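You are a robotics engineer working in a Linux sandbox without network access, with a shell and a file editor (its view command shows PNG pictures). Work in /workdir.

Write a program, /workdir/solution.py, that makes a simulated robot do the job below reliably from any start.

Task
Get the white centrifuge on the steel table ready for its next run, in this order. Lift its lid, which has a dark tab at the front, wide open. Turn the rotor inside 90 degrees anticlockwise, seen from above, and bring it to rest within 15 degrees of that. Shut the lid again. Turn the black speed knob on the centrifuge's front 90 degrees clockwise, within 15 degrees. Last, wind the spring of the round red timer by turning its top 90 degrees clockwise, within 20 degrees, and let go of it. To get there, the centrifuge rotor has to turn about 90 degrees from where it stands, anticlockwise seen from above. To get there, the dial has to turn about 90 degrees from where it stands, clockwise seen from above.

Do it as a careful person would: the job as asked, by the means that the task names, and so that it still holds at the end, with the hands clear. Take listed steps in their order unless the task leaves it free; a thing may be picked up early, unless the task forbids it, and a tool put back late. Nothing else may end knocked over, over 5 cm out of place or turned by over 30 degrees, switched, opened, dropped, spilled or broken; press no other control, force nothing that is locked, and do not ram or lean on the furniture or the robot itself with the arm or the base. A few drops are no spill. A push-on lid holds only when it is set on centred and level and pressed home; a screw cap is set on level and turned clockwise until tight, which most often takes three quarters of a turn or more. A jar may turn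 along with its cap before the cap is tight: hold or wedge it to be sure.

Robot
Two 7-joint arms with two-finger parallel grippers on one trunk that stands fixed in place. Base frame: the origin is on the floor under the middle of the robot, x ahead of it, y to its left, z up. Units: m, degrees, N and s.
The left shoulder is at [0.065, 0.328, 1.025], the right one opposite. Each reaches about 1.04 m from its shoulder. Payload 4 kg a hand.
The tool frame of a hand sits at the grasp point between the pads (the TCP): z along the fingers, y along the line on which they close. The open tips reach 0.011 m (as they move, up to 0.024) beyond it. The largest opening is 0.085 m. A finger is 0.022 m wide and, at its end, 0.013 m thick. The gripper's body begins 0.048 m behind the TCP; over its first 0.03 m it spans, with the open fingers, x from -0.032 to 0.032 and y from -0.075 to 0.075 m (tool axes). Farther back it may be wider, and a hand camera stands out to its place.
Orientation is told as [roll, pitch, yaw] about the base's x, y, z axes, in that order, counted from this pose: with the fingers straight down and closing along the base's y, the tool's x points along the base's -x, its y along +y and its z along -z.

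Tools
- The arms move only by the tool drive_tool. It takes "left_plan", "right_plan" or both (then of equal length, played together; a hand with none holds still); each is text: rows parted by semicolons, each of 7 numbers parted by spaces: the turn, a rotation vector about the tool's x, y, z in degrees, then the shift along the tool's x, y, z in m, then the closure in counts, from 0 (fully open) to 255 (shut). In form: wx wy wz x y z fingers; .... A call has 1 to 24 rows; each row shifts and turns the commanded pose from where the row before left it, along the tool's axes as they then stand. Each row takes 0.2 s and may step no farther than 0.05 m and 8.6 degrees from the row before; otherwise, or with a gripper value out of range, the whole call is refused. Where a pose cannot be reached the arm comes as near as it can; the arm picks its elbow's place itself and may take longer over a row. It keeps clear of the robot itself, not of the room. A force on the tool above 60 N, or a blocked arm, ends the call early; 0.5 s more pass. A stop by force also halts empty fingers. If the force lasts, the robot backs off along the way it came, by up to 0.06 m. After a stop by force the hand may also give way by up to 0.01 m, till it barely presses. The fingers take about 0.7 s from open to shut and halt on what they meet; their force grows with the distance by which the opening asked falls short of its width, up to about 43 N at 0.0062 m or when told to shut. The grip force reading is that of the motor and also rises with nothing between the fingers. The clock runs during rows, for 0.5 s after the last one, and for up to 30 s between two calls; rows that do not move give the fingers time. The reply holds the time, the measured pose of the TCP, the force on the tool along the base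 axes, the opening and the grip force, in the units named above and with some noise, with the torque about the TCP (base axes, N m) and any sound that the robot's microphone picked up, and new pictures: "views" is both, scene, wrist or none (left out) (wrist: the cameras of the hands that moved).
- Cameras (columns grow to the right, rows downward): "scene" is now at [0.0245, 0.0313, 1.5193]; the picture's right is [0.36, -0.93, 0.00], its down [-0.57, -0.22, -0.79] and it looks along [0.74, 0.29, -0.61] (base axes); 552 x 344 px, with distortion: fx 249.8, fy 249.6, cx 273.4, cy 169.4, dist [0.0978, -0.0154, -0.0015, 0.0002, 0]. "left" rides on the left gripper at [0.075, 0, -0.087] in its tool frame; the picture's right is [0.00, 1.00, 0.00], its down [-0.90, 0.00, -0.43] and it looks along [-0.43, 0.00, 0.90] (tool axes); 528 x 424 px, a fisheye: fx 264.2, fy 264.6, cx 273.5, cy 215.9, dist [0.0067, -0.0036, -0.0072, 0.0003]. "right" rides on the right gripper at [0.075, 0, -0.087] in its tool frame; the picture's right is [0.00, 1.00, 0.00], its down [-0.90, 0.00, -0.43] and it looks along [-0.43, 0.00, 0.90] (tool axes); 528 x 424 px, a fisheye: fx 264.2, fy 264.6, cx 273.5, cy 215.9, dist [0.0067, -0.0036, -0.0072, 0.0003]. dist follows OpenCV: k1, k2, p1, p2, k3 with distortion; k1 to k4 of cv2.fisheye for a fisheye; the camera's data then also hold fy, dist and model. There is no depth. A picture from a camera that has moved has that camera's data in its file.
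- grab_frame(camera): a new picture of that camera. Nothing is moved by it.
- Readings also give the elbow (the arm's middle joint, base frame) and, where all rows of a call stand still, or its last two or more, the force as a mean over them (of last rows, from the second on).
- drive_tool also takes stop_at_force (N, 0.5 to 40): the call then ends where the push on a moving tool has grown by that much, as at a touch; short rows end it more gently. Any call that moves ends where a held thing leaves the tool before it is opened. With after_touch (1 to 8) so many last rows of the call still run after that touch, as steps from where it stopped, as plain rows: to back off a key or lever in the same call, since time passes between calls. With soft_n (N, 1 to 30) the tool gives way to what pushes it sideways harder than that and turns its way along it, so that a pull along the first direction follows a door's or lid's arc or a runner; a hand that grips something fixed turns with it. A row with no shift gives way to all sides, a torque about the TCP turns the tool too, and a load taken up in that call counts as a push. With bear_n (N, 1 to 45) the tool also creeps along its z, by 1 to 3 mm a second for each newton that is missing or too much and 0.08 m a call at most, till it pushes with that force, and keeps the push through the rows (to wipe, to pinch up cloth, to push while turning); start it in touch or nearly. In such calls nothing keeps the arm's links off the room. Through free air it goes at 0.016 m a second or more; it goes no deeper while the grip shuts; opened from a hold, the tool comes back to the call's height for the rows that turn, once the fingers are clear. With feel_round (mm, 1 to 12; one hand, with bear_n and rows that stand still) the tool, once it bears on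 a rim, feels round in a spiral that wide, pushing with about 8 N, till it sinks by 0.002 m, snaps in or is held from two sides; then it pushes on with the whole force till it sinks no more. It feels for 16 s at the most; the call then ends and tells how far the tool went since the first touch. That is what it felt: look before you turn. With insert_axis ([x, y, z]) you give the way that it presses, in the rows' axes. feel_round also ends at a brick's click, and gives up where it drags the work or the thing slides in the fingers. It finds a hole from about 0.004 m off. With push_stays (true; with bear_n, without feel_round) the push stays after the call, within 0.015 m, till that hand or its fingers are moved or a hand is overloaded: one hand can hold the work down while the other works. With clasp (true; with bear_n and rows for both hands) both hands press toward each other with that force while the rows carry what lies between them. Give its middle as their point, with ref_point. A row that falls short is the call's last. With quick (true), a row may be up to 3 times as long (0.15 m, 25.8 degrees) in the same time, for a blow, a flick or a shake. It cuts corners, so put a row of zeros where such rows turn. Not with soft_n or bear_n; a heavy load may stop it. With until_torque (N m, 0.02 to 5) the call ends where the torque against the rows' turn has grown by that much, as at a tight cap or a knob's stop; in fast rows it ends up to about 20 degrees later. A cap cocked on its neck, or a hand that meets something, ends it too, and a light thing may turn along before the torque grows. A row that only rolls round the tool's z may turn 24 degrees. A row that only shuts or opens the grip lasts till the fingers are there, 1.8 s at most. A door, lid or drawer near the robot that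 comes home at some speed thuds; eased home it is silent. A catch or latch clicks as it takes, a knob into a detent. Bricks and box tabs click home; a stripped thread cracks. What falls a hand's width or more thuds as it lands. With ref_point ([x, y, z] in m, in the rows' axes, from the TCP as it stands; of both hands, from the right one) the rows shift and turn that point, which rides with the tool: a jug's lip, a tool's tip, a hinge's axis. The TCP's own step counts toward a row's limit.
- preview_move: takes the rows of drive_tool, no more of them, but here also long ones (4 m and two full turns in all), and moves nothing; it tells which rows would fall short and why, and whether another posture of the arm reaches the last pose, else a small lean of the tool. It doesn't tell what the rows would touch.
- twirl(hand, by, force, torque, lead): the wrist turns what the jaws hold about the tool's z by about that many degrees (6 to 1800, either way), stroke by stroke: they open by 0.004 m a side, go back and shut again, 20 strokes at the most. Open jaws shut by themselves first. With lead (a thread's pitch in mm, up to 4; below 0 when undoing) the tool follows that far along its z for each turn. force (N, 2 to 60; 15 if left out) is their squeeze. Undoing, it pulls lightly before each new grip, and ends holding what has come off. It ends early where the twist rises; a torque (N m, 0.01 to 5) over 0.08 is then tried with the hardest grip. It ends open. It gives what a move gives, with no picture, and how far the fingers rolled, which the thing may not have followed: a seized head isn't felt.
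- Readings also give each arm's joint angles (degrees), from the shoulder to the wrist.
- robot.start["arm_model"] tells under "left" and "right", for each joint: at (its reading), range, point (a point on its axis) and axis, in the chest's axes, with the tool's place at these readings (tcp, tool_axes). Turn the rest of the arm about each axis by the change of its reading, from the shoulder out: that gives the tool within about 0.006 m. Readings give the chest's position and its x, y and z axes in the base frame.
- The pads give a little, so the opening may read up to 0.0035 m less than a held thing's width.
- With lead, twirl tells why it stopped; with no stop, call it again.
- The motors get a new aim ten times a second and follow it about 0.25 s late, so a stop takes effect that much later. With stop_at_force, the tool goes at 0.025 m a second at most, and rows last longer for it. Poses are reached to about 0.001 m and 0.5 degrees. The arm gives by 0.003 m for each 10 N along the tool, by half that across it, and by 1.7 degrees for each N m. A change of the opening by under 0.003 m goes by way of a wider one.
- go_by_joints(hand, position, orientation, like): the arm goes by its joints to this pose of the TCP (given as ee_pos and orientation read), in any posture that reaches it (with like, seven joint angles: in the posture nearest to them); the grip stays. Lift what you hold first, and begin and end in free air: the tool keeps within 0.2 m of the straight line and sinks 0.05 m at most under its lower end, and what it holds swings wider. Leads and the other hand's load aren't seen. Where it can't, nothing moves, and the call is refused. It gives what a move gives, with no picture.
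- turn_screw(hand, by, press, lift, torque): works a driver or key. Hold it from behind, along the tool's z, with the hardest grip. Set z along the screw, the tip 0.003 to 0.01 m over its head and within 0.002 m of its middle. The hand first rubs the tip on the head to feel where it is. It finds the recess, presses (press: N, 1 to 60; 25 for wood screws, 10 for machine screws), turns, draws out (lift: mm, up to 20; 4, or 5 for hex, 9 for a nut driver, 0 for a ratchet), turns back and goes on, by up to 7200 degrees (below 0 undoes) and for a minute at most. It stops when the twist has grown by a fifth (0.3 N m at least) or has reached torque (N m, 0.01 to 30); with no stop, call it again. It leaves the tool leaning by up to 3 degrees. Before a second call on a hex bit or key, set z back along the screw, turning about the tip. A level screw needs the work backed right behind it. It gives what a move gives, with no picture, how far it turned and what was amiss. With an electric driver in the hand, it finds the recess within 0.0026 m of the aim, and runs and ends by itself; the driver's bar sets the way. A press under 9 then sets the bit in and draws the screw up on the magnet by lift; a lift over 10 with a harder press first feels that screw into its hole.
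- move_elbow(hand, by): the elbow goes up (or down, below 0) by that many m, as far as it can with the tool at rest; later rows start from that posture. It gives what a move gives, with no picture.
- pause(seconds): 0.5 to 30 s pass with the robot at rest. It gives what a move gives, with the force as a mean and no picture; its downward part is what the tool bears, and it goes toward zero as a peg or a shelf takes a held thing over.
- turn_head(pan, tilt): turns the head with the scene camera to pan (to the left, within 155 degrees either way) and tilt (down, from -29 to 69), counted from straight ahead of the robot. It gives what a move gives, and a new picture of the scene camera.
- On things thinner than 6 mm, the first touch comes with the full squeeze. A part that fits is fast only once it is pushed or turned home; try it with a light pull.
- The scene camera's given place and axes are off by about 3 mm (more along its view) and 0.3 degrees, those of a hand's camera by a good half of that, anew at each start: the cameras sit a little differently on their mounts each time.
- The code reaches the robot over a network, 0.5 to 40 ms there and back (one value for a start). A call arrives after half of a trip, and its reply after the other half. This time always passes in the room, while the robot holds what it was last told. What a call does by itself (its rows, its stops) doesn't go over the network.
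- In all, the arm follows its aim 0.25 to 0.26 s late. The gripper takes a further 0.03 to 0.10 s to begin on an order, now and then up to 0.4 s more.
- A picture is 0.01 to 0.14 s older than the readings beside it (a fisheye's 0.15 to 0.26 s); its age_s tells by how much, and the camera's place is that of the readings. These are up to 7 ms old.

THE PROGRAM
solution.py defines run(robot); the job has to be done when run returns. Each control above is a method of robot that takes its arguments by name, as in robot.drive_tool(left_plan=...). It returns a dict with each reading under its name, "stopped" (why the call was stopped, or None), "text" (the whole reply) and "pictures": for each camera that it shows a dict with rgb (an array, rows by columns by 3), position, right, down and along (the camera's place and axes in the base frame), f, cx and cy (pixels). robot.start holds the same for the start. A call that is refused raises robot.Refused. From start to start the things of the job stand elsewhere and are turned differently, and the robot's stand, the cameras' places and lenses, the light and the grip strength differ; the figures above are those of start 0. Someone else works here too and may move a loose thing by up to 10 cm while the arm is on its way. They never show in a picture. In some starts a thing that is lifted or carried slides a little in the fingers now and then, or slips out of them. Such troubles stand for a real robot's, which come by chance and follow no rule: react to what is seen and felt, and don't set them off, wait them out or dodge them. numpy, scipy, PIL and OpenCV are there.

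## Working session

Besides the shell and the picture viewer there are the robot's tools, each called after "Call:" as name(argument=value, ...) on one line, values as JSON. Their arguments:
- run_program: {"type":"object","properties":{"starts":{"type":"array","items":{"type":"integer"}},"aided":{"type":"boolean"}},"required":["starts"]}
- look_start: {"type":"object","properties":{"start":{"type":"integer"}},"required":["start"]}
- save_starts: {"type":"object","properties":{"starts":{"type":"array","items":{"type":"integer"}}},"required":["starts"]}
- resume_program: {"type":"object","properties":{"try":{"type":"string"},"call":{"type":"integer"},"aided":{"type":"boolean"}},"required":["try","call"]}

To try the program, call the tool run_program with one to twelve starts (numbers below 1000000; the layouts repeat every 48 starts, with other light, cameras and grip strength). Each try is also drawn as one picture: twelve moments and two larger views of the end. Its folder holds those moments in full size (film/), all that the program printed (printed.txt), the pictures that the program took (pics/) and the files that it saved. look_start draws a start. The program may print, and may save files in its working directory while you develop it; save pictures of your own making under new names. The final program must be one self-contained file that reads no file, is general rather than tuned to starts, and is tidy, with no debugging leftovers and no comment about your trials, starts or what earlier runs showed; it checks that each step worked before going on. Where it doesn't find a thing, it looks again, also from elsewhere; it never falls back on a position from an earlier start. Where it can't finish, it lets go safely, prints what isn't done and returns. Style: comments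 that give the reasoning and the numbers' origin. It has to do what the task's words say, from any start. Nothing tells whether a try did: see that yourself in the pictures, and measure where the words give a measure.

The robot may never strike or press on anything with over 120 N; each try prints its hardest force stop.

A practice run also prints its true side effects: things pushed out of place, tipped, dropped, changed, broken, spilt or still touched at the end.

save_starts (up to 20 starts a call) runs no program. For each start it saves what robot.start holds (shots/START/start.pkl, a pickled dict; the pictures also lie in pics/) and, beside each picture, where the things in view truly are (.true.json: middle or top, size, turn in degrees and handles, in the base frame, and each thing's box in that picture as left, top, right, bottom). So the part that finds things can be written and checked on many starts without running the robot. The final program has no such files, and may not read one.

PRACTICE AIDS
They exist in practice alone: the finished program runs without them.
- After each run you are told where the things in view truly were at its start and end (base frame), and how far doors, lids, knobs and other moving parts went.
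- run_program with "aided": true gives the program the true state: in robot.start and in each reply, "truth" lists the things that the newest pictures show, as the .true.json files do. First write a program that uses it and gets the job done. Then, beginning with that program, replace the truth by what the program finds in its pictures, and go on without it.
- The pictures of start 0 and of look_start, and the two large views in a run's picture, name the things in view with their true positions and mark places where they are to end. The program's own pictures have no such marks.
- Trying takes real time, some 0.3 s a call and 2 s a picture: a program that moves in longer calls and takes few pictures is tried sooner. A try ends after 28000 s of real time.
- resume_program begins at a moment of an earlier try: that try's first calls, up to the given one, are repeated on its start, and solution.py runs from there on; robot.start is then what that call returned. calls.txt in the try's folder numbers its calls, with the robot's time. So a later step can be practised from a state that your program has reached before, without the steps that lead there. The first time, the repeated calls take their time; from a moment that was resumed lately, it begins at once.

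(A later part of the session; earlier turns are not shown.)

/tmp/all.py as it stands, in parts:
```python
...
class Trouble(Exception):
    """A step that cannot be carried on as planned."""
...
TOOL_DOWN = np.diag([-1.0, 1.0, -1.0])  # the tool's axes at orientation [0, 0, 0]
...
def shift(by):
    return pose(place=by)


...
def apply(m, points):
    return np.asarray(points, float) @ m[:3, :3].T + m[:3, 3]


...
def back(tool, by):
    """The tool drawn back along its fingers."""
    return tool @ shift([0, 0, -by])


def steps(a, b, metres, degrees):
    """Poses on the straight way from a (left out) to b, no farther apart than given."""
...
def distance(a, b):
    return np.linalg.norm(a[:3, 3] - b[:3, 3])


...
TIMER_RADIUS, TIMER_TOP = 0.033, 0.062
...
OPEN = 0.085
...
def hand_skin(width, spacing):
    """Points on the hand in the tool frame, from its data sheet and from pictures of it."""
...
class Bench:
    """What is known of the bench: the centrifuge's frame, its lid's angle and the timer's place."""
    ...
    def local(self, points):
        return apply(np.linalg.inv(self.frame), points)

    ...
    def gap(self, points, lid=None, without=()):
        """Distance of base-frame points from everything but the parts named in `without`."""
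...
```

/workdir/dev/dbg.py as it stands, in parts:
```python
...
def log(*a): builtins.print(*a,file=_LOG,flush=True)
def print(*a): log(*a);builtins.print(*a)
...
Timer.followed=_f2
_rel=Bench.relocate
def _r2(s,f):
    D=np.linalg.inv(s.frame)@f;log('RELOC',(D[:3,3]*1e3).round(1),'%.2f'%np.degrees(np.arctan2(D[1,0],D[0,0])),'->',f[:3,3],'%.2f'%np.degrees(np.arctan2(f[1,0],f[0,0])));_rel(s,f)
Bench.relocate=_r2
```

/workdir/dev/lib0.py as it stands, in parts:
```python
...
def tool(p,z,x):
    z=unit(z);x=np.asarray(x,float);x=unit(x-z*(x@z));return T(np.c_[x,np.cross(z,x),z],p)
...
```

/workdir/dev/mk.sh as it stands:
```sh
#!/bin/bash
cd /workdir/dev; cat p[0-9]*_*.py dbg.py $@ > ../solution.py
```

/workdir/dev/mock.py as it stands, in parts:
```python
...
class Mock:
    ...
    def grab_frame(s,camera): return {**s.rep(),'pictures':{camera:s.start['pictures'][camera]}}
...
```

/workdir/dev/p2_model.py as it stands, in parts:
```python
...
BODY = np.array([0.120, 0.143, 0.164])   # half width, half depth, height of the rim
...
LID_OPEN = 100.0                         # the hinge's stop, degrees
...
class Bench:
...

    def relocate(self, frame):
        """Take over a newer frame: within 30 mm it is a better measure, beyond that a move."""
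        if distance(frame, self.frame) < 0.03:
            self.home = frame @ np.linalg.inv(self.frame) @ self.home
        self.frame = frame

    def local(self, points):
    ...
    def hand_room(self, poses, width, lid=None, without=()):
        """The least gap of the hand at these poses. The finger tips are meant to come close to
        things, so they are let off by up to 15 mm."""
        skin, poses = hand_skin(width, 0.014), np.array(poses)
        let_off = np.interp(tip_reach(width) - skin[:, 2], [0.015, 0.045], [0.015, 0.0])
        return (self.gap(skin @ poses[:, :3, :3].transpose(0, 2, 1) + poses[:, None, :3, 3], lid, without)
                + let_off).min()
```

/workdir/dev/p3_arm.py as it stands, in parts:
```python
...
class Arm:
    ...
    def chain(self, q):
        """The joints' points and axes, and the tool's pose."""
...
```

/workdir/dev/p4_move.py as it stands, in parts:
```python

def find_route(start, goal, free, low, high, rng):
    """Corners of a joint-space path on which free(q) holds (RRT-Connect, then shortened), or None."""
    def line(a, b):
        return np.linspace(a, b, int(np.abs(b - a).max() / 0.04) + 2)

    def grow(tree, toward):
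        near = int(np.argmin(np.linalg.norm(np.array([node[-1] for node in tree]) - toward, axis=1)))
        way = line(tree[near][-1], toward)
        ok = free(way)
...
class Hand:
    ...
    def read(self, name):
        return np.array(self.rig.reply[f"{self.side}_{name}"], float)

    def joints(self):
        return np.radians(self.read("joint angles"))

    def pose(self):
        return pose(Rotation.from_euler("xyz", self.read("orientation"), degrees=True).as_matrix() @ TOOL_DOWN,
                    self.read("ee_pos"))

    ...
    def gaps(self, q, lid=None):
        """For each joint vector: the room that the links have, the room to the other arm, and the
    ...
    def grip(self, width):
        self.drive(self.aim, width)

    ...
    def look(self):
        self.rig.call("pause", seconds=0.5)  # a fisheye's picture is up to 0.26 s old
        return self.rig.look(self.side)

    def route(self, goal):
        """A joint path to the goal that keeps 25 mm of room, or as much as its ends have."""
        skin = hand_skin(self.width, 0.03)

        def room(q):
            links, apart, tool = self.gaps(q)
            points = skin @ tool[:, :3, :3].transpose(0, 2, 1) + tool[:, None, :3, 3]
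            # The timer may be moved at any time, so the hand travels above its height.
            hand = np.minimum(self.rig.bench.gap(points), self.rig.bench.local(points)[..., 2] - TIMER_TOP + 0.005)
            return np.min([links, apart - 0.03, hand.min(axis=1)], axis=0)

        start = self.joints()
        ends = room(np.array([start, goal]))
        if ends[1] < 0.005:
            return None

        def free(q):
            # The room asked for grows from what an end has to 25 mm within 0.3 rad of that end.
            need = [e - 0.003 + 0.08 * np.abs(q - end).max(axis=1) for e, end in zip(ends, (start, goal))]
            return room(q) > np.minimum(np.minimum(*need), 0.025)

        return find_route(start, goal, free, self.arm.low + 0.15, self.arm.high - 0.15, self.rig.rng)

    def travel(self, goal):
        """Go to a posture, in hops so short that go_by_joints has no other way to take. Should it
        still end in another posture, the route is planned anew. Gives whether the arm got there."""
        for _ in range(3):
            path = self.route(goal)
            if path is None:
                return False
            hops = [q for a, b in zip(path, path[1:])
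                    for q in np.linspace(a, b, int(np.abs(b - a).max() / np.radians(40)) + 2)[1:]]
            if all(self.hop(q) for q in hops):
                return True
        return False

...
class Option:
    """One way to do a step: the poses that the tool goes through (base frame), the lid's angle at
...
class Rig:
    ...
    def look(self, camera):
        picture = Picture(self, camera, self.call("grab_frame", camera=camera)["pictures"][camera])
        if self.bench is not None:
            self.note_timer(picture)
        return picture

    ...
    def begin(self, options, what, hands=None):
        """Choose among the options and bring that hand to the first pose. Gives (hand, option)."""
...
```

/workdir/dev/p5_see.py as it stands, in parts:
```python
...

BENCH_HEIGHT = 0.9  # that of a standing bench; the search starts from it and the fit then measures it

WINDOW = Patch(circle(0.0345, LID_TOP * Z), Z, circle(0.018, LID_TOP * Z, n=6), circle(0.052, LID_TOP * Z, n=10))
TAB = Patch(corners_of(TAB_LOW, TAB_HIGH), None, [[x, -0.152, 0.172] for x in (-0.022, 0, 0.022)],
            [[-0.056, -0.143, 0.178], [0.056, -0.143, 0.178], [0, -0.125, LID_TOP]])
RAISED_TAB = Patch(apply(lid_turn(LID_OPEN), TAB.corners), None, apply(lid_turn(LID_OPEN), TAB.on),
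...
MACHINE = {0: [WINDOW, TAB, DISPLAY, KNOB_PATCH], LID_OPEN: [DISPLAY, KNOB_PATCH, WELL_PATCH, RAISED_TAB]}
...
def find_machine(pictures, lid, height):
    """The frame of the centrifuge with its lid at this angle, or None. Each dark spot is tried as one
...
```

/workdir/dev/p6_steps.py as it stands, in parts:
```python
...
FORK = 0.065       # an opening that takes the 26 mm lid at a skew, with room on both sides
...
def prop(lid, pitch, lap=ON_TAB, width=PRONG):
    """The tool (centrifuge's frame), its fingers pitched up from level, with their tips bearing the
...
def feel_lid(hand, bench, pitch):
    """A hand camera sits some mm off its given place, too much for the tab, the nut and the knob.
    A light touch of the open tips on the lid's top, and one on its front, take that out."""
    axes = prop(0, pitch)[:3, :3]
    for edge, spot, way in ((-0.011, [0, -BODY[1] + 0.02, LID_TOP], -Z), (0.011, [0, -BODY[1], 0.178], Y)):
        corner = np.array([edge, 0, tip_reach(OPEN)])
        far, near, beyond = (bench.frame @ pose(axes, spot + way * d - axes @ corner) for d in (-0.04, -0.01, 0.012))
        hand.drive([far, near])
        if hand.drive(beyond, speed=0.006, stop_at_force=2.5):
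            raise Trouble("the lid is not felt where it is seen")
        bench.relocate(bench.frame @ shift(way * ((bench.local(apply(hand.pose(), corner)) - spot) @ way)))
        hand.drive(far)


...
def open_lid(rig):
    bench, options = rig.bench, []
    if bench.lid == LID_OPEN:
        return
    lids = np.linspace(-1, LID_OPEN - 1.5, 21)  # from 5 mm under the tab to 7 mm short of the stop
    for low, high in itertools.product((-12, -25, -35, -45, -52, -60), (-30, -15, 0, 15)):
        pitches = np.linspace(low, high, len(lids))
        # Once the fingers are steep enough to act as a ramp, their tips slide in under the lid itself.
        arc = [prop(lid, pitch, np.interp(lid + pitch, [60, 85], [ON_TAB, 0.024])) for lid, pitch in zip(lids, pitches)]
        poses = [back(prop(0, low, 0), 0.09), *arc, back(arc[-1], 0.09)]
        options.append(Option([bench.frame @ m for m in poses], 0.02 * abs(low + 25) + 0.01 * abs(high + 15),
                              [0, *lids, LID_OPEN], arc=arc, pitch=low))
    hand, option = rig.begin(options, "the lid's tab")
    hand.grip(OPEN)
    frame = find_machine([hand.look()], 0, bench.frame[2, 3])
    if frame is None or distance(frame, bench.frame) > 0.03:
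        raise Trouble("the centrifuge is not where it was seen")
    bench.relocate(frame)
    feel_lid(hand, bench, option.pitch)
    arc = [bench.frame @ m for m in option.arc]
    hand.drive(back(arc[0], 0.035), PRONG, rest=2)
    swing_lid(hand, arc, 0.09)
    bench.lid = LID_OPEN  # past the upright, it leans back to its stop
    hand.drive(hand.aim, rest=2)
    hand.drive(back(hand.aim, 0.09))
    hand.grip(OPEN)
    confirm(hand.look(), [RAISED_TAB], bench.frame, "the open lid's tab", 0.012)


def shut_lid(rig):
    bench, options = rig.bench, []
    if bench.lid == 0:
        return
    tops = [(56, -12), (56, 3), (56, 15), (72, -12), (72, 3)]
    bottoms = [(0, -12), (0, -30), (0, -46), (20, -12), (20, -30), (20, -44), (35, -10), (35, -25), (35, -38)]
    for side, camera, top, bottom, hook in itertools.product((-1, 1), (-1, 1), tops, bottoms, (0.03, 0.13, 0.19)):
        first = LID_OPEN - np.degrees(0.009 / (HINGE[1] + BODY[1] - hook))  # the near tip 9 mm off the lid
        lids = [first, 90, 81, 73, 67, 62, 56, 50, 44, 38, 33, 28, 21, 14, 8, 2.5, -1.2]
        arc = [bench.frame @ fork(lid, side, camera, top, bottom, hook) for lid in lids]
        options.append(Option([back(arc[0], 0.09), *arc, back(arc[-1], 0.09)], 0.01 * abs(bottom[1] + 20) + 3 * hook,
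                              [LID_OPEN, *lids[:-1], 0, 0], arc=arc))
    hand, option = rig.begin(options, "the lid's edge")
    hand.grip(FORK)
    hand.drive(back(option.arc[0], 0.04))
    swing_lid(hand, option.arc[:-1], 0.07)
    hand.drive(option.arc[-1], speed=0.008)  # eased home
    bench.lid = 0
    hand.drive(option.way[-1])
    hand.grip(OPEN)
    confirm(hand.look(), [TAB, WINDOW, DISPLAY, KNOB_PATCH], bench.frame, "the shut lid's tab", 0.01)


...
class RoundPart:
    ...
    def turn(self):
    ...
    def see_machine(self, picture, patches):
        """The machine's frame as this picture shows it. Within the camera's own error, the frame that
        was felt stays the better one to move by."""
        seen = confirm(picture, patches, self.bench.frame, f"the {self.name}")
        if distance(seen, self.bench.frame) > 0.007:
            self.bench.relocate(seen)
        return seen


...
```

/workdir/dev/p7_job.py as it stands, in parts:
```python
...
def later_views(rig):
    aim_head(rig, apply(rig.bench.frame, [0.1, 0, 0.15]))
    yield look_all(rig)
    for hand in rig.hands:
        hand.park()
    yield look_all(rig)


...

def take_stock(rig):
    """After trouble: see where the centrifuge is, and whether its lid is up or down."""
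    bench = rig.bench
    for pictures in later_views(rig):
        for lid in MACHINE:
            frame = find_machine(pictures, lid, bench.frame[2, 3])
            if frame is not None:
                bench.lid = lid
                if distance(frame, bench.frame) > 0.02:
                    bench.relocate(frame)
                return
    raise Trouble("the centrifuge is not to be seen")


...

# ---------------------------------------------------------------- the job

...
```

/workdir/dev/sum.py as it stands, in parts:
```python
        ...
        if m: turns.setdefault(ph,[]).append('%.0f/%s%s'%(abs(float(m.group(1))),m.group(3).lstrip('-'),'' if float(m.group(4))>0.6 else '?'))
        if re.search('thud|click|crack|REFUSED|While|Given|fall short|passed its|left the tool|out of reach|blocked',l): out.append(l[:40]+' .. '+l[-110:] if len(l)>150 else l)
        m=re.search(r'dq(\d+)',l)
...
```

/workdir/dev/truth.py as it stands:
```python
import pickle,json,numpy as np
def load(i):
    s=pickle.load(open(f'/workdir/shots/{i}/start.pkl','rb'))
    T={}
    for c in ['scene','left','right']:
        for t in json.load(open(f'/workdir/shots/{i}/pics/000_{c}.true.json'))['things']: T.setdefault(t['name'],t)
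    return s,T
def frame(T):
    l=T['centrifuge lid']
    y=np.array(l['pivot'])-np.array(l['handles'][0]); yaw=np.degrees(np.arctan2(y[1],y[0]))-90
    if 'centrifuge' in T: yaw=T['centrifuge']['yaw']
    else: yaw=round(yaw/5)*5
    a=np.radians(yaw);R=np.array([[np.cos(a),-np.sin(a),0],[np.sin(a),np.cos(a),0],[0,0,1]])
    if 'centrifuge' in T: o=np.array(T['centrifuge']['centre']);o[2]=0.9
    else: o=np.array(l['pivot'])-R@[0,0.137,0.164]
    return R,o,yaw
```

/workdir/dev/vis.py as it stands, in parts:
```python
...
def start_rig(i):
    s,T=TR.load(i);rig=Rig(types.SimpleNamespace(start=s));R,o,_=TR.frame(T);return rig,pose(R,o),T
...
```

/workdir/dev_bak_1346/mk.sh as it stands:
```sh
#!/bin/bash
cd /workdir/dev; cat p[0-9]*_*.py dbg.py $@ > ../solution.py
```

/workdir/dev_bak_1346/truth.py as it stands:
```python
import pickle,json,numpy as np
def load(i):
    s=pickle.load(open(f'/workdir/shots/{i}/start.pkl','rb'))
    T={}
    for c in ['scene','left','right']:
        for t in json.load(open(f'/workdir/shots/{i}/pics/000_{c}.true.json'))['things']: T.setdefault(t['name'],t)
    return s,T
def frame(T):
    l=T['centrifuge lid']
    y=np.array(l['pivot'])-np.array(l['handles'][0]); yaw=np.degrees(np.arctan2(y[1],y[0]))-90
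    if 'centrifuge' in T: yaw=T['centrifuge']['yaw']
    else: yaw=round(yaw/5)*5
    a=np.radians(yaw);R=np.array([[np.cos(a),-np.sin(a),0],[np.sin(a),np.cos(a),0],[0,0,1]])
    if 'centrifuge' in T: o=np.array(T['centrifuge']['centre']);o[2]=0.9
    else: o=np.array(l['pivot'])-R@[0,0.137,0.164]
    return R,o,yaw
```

View /tmp/m.png

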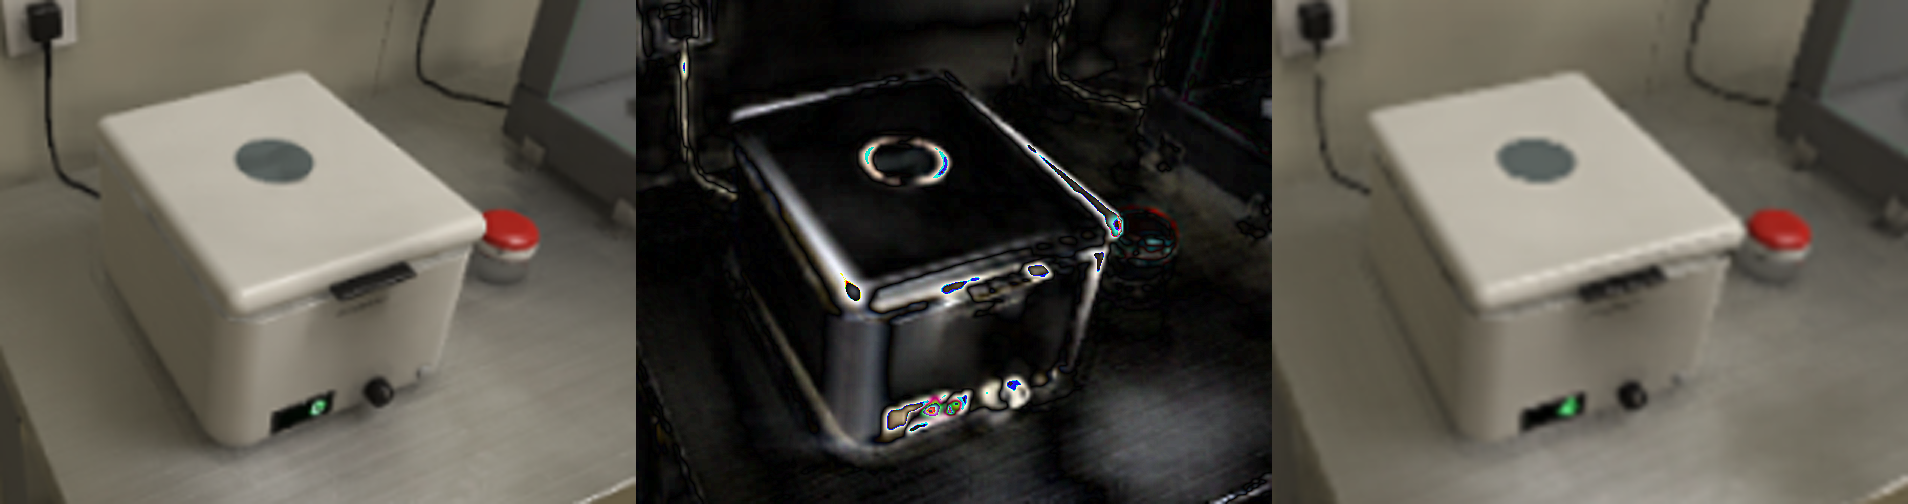

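```bash
cd /workdir; cat > solution.py <<'E'
def run(robot):
    r=robot.grab_frame(camera="scene")
    print([(t['name'],t['centre']) for t in r['truth'] if t['name'].startswith('centrifuge')][:3])
E
```

```text
(no output)
```

Call:
resume_program(try="029_start73", call=76, aided=true)

```text
start 73: the program ran to its end; ended at 131 s after 1 calls; force stops 0; side effects: none; picture: runs/030_start73/film.png
truly, at the start (base frame, m): centrifuge lid middle [0.549, -0.4, 1.076], turned to -0.0 degrees (shut 0.0, open 100.0); centrifuge speed knob middle [0.401, -0.43, 0.932], turned to 0.0 degrees (shut 0.0, open 270.0); dial middle [0.513, -0.666, 0.948], turned to 0.0 degrees (shut 0.0, open 355.0); lab timer middle [0.513, -0.666, 0.917], turned -81.0 degrees
truly, at the end (base frame, m): centrifuge lid middle [0.549, -0.4, 1.076], turned to -0.0 degrees (shut 0.0, open 100.0); centrifuge speed knob middle [0.401, -0.43, 0.932], turned to 0.0 degrees (shut 0.0, open 270.0); dial middle [0.513, -0.666, 0.948], turned to 0.0 degrees (shut 0.0, open 355.0); centrifuge middle [0.552, -0.4, 0.98], turned -90.0 degrees; centrifuge power button middle [0.407, -0.484, 0.926], slid to -0.0 (shut 0.0, open 0.002); lab timer middle [0.513, -0.666, 0.917], turned -81.0 degrees
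truly, parts that move: centrifuge lid turns from 0 (shut) to 100 (open) degrees: -0 at the start, -0 to 100 on the way, -0 at the end; centrifuge speed knob turns from 0 (shut) to 270 (open) degrees: 0 at the start, 0 to 0 on the way, 0 at the end; dial turns from 0 (shut) to 355 (open) degrees: 0 at the start, 0 to 0 on the way, 0 at the end; centrifuge power button slides from 0 (shut) to 2 (open) mm: -0 at the start, -0 to -0 on the way, -0 at the end
[('centrifuge lid', [0.549, -0.4, 1.076]), ('centrifuge', [0.552, -0.4, 0.98])]
```

Call:
resume_program(try="029_start73", call=77, aided=true)

```text
start 73: the program ran to its end; ended at 134 s after 1 calls; force stops 0; side effects: none; picture: runs/031_start73/film.png
truly, at the start (base frame, m): centrifuge lid middle [0.549, -0.4, 1.076], turned to -0.0 degrees (shut 0.0, open 100.0); centrifuge speed knob middle [0.401, -0.43, 0.932], turned to 0.0 degrees (shut 0.0, open 270.0); dial middle [0.513, -0.666, 0.948], turned to 0.0 degrees (shut 0.0, open 355.0); lab timer middle [0.513, -0.666, 0.917], turned -81.0 degrees
truly, at the end (base frame, m): centrifuge lid middle [0.552, -0.395, 1.076], turned to -0.0 degrees (shut 0.0, open 100.0); centrifuge speed knob middle [0.402, -0.419, 0.932], turned to 0.0 degrees (shut 0.0, open 270.0); dial middle [0.513, -0.666, 0.948], turned to 0.0 degrees (shut 0.0, open 355.0); centrifuge power button middle [0.406, -0.473, 0.926], slid to -0.0 (shut 0.0, open 0.002); lab timer middle [0.513, -0.666, 0.917], turned -81.0 degrees; centrifuge middle [0.554, -0.396, 0.98], turned -92.0 degrees
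truly, parts that move: centrifuge lid turns from 0 (shut) to 100 (open) degrees: -0 at the start, -0 to -0 on the way, -0 at the end; centrifuge speed knob turns from 0 (shut) to 270 (open) degrees: 0 at the start, 0 to 0 on the way, 0 at the end; dial turns from 0 (shut) to 355 (open) degrees: 0 at the start, 0 to 0 on the way, 0 at the end; centrifuge power button slides from 0 (shut) to 2 (open) mm: -0 at the start, -0 to -0 on the way, -0 at the end
[('centrifuge lid', [0.552, -0.395, 1.076]), ('centrifuge speed knob', [0.402, -0.419, 0.932]), ('centrifuge power button', [0.406, -0.473, 0.926])]
```

```bash
cd /workdir/dev; ./mk.sh; cat > /tmp/c73.py <<'E'
exec(open('/workdir/dev/vis.py').read())
rig,F,T=start_rig(25);rig.bench=Bench(F);H=rig.hands[0]
a=np.radians([58, 39, -42, 77, 93, 68, -12]);b=np.radians([27, 26, -16, 80, 62, 77, -45])
q=np.linspace(a,b,25);tool=H.arm.chain(q)[2]
lin=np.array([tool[0]]+steps(tool[0],tool[-1],distance(tool[0],tool[-1])/24+1e-6,100))
for name,ts in (('joint',tool),('cart',lin)):
  for sp in (0.03,0.005):
    sk=hand_skin(OPEN,sp);g=rig.bench.gap(sk@ts[:,:3,:3].transpose(0,2,1)+ts[:,None,:3,3])
    print(name,sp,(g.min(1)*1e3).round()[:12],sk[g[g.min(1).argmin()].argmin()])
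print((rig.bench.local(tool[:,:3,3])*1e3).round()[:12]);print((rig.bench.local(lin[:,:3,3])*1e3).round()[:12])
print((H.gaps(q)[0]*1e3).round())
E
python3 /tmp/c73.py; grep -n '#77' ../runs/029_start73/log.txt; sed -n 74,80p ../runs/029_start73/calls.txt
```

```text
joint 0.03 [ 27.   8.  -3.   8.  25.  42.  58.  73.  86.  95. 107. 121.] [0.011  0.0425 0.0108]
joint 0.005 [ 27.   8.  -4.   8.  25.  42.  58.  73.  86.  95. 107. 121.] [0.0066 0.0425 0.0108]
cart 0.03 [ 27.  18.  16.  19.  38.  57.  76.  91.  98. 108. 121. 136.] [0.011  0.0425 0.0108]
cart 0.005 [ 27.  18.  15.  19.  38.  57.  76.  91.  98. 108. 121. 136.] [0.0066 0.0425 0.0108]
[[ -88. -165.  228.]
 [-105. -145.  228.]
 [-122. -125.  228.]
 [-140. -106.  228.]
 [-159.  -88.  228.]
 [-178.  -70.  228.]
 [-198.  -54.  228.]
 [-219.  -38.  228.]
 [-240.  -24.  228.]
 [-261.  -10.  228.]
 [-283.    2.  229.]
 [-305.   14.  229.]]
[[ -88. -165.  228.]
 [-109. -155.  229.]
 [-131. -145.  229.]
 [-152. -135.  229.]
 [-174. -125.  230.]
 [-195. -115.  230.]
 [-217. -105.  230.]
 [-238.  -95.  231.]
 [-260.  -85.  231.]
 [-281.  -75.  232.]
 [-302.  -65.  232.]
 [-324.  -55.  232.]]
[113. 115. 116. 118. 115. 115. 118. 124. 128. 130. 132. 134. 136. 138. 141. 143. 145. 147. 149. 152. 154. 156. 158. 160. 162.]
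88:#77 go l t134 [-601.2   73.3  239.9] F [ 0.1 -0.5  0.2] M [-0.02 -0.04 -0.01] w84.8 g0 [27, 26, -16, 80, 62, 77, -45] dq0 
74 128.6 s pause
75 128.6 s grab_frame
76 131.3 s go_by_joints
77 133.8 s go_by_joints
78 136.2 s go_by_joints
79 138.6 s go_by_joints
80 139.4 s go_by_joints
```

```bash
cd /workdir/dev; cat >> /tmp/c73.py <<'E'
rig.reply=dict(rig.reply);rig.reply['right_joint angles']=[-49, 9, 2, 72, 0, 99, 141]
s=np.radians([62, 40, -43, 77, 97, 66, -7]);g=np.radians([-33, -1, 34, 83, 0, 98, -112])
print('ends: links, apart',[(x*1e3).round() for x in H.gaps(np.array([s,a,g]))[:2]])
c2=np.radians([-34, 0, 35, 84, 0, 98, -112])
for n in (44,45,46,47):
    t=H.arm.chain(np.linspace(a,c2,n))[2];sk=hand_skin(OPEN,0.03);print((rig.bench.gap(sk@t[:,:3,:3].transpose(0,2,1)+t[:,None,:3,3]).min(1)*1e3).round()[:6])
E
python3 /tmp/c73.py | tail -5
```

```text
ends: links, apart [array([ 79., 113., 162.]), array([ 31.,  79., 558.])]
[27.  3. 13. 42. 69. 91.]
[27.  4. 12. 40. 66. 89.]
[27.  5. 11. 38. 64. 88.]
[27.  4. 10. 36. 62. 86.]
```

```bash
cd /workdir/dev; python3 - <<'E'
def sub(f,a,b):
    s=open(f).read();assert s.count(a)==1,(f,a,s.count(a));open(f,'w').write(s.replace(a,b))
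s=open('p4_move.py').read()
a=s.index('    def route(self');b=s.index('    def travel(')
s=s[:a]+'''    def route(self, goal):
        """A joint path to the goal, or None. The links keep 25 mm from the room and 55 mm from the other
        arm. The hand keeps 35 mm, and stays above the height of the timer, which may be moved at any time."""
        bench, skin, wanted = self.rig.bench, hand_skin(self.width, 0.03), [0.025, 0.055, 0.035, 0.02]

        def room(q):
            links, apart, tool = self.gaps(q)
            points = skin @ tool[:, :3, :3].transpose(0, 2, 1) + tool[:, None, :3, 3]
            above = bench.local(points)[..., 2] - TIMER_TOP
            return np.column_stack([links, apart, bench.gap(points).min(axis=1), above.min(axis=1)])

        start = self.joints()
        ends = room(np.array([start, goal]))
        if (ends[1] < [0.004, 0.035, 0.005, 0.0]).any():
            return None

        def free(q):
            # Where an end of the path has less of a kind of room, the demand grows from there by 80 mm a radian.
            need = [e - 0.003 + 0.08 * np.abs(q - end).max(axis=1)[:, None] for e, end in zip(ends, (start, goal))]
            return (room(q) > np.minimum(np.minimum(*need), wanted)).all(axis=1)

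        return find_route(start, goal, free, self.arm.low + 0.15, self.arm.high - 0.15, self.rig.rng)

'''+s[b:]
open('p4_move.py','w').write(s)
sub('p3_arm.py','''        return np.linspace(a, b, int(np.abs(b - a).max() / 0.04) + 2)''','''        return np.linspace(a, b, int(np.linalg.norm(b - a) / 0.04) + 2)  # the hand goes 30 mm a step at most''')
E
cat cover.py; cat mock.py
```

```text
import sys,os;sys.path.insert(0,'/workdir/dev');os.chdir('/tmp/dry')
from mock import *
ns=sol();m=Mock(0,ns)
class Stop(Exception): pass
def begin(rig,options,what,hands=None):
    P=rig.choose(options);raise Stop('%4.1f%s'%(P[0][0],P[0][1].side[0]) if P else '  -- ')
ns['Rig'].begin=begin
def test(head,x,y,steps):
    rig=ns['Rig'](m);base=ns['shift']([x,y,-0.9])@ns['turn']([0,0,1],head);out=[]
    for st in steps:
        b=rig.bench=ns['Bench'](np.linalg.inv(base))
        try:
            if st=='open': ns['open_lid'](rig)
            if st=='shut': b.lid=100;ns['shut_lid'](rig)
            if st=='rotor': b.lid=100;ns['Rotor'](rig).turn()
            if st=='knob': ns['Knob'](rig).turn()
        except Stop as e: out.append(str(e))
    return ''.join(out)
steps=sys.argv[2].split(',')
for head,xs in [(45,(-.5,-.4,-.3,-.2,-.1)),(0,(-.55,-.45,-.35)),(90,(-.45,-.35,-.2,-.1,0,.1,.2,.3,.4)),(135,(.2,.3,.4,.5))]:
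    if str(head) not in sys.argv[1].split(','): continue
    print('heading',head,xs)
    for y in (-.55,-.6,-.65,-.7): print(y,' |'.join(test(head,x,y,steps) for x in xs),flush=True)
import sys,pickle,json,copy,numpy as np
sys.path.insert(0,'/workdir/dev')
from truth import load
from scipy.spatial.transform import Rotation
class Mock:
    class Refused(Exception): pass
    def __init__(s,i,ns):
        s.start,T=load(i);s.ns=ns;s.start['truth']=list(T.values())
        s.arm={h:ns['Arm'](s.start,h) for h in('left','right')};s.q={h:np.radians(s.start[h+'_joint angles']) for h in s.arm}
        s.cmd={h:s.arm[h].chain(s.q[h][None])[2][0] for h in s.arm};s.r={k:v for k,v in s.start.items() if k not in('truth','pictures')};s.t=0
    def rep(s,text=''):
        r=dict(s.r);r['text']=text;r['time_s']=s.t
        for h in s.arm:
            M=s.arm[h].chain(s.q[h][None])[2][0]
            r[h+'_ee_pos']=M[:3,3];r[h+'_orientation']=Rotation.from_matrix(M[:3,:3]@np.diag([-1,1,-1])).as_euler('xyz',degrees=True);r[h+'_joint angles']=np.degrees(s.q[h])
        return r
    def go_by_joints(s,hand,position,orientation,like):
        s.q[hand]=np.radians(like);s.cmd[hand]=s.arm[hand].chain(s.q[hand][None])[2][0];s.t+=2.5;return s.rep()
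    def drive_tool(s,left_plan=None,right_plan=None,**k):
        h='left' if left_plan else 'right';s.t+=0.5
        for row in (left_plan or right_plan).split(';'):
            v=np.array(row.split(),float);assert np.linalg.norm(v[3:6])<0.0501 and np.linalg.norm(v[:3])<8.61
            s.cmd[h]=s.cmd[h]@s.ns['pose'](Rotation.from_rotvec(np.radians(v[:3])).as_matrix(),v[3:6]);s.t+=0.2
            q,ok=s.arm[h].solve(s.q[h][None],s.cmd[h],8,0);s.q[h]=q[0]
            if not ok[0]: s.cmd[h]=s.arm[h].chain(q)[2][0];return s.rep('out of reach')
        return s.rep()
    def grab_frame(s,camera): return {**s.rep(),'pictures':{camera:s.start['pictures'][camera]}}
    def preview_move(s,**k): return {'text':'every row is in reach','stopped':None}
    def pause(s,seconds): return s.rep()
    def turn_head(s,**k): return s.grab_frame('scene')
def sol(f='/workdir/solution.py'):
    ns={'__name__':'sol'};exec(compile(open(f).read(),f,'exec'),ns);return nsTraceback (most recent call last):
  File "<stdin>", line 30, in <module>
  File "<stdin>", line 2, in sub
AssertionError: ('p3_arm.py', '        return np.linspace(a, b, int(np.abs(b - a).max() / 0.04) + 2)', 0)
```

```bash
cd /workdir/dev; python3 - <<'E'
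def sub(f,a,b):
    s=open(f).read();assert s.count(a)==1,(f,a,s.count(a));open(f,'w').write(s.replace(a,b))
import glob
f=[x for x in glob.glob('p[0-9]*_*.py') if 'def find_route' in open(x).read()][0]
sub(f,'''        return np.linspace(a, b, int(np.abs(b - a).max() / 0.04) + 2)''','''        return np.linspace(a, b, int(np.linalg.norm(b - a) / 0.04) + 2)  # steps of some 25 mm at the hand''')
sub('p2_model.py','''    def relocate(self, frame):
        """Take over a newer frame: within 30 mm it is a better measure, beyond that a move."""
        if distance(frame, self.frame) < 0.03:
            self.home = frame @ np.linalg.inv(self.frame) @ self.home
        self.frame = frame
''','''    def refine(self, frame):
        """Take over a better measure of the frame."""
        self.home = frame @ np.linalg.inv(self.frame) @ self.home
        self.frame = frame

    def follow(self, seen, error):
        """Take over a frame that puts the machine's corners farther off than a picture can err, for
        then it has been moved over the table. Gives whether it has."""
        seen = shift(Z * (self.frame[2, 3] - seen[2, 3])) @ seen
        corners = BODY * [[1, 1, 0], [1, -1, 0], [-1, 1, 0], [-1, -1, 0]]
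        moved = np.linalg.norm(apply(seen, corners) - apply(self.frame, corners), axis=1).max() > error
        if moved:
            self.frame = seen
        return moved
''')
sub('p5_see.py','''BENCH_HEIGHT = 0.9  # that of a standing bench; the search starts from it and the fit then measures it
''','''BENCH_HEIGHT = 0.9  # that of a standing bench; the search starts from it and the fit then measures it
# How far a fitted frame can be off, from the cameras' mounting errors and half a pixel: for a hand
# camera close by, and for any camera from afar.
NEAR_ERROR, FAR_ERROR = 0.007, 0.03
''')
sub('p6_steps.py','bench.relocate(bench.frame @ shift(way','bench.refine(bench.frame @ shift(way')
sub('p6_steps.py','''    if frame is None or distance(frame, bench.frame) > 0.03:
        raise Trouble("the centrifuge is not where it was seen")
    bench.relocate(frame)
''','''    if frame is None or bench.follow(frame, FAR_ERROR):
        raise Trouble("the centrifuge is not where it was seen")
    bench.refine(frame)
''')
sub('p6_steps.py','''        if distance(seen, self.bench.frame) > 0.007:
            self.bench.relocate(seen)
''','''        self.bench.follow(seen, NEAR_ERROR)
''')
sub('p6_steps.py','''    hand.grip(FORK)
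''','''    hand.grip(FORK)
    frame = find_machine([hand.look(), rig.look("scene")], LID_OPEN, bench.frame[2, 3])
    if frame is not None and bench.follow(frame, FAR_ERROR):
        raise Trouble("the centrifuge has been moved")
''')
s=open('p7_job.py').read()
a=s.index('def take_stock');b=s.index('# ---------------------------------------------------------------- the job')
s=s[:a]+'''def hand_view(rig, tools):
    """A picture from whichever of these poses a hand reaches best."""
    options = [Option([tool], 0) for tool in tools if rig.bench.hand_room([tool], OPEN) > 0.05]
    hand, _ = rig.begin(options, "a view of the table")
    hand.grip(OPEN)
    return hand.look()


def take_stock(rig):
    """After trouble: see where the centrifuge is and whether its lid is up or down, first from afar
    and then with a hand from close by."""
    bench = rig.bench

    def seen_in(pictures, error):
        for lid in MACHINE:
            frame = find_machine(pictures, lid, bench.frame[2, 3])
            if frame is not None:
                bench.lid = lid
                bench.follow(frame, error)
                return True
        return False

    if not any(seen_in(pictures, FAR_ERROR) for pictures in later_views(rig)):
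        raise Trouble("the centrifuge is not to be seen")
    with contextlib.suppress(Trouble):
        tools = [bench.frame @ turn(Z, slew, -BODY[1] * Y) @ back(prop(0, pitch), 0.12)
                 for slew in (-30, -15, 0, 15, 30) for pitch in (-25, -40, -55)]
        seen_in([hand_view(rig, tools)], NEAR_ERROR)


def locate_timer(rig):
    """With the head if that will do; else a hand looks down beside, before and behind the machine."""
    bench = rig.bench
    if bench.timer is not None or any(bench.timer is not None for _ in later_views(rig)):
        return
    for spot in ([0.28, 0.05], [0.3, -0.22], [-0.05, -0.24], [-0.2, 0.05], [0.6, -0.24]):
        with contextlib.suppress(Trouble):
            hand_view(rig, [bench.home @ shift([*spot, 0]) @ turn(Z, lean) @ turn(Y, tilt) @ back(pose(TOOL_DOWN), 0.28)
                            for lean in range(0, 360, 30) for tilt in (0, 20, 35)])
        if bench.timer is not None:
            return
    raise Trouble("the timer is not to be seen")


'''+s[b:]
open('p7_job.py','w').write(s)
s=open('dbg.py').read()
s=s.replace('_rel=Bench.relocate','_rel=Bench.refine').replace('Bench.relocate=_r2','''Bench.refine=_r2
_fo=Bench.follow
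def _f3(s,f,e):
    D=np.linalg.inv(s.frame)@f;r=_fo(s,f,e)
    if r or e>0.01: log('FOLLOW' if r else 'follow',(D[:3,3]*1e3).round(1),'%.2f'%np.degrees(np.arctan2(D[1,0],D[0,0])),e)
    return r
Bench.follow=_f3''')
open('dbg.py','w').write(s)
sub('sum.py',"thud|click","FOLLOW|thud|click")
E
grep -n relocate p*.py; ./mk.sh; python3 -c "
import ast;ast.parse(open('/workdir/solution.py').read())"
```

```text
(no output)
```

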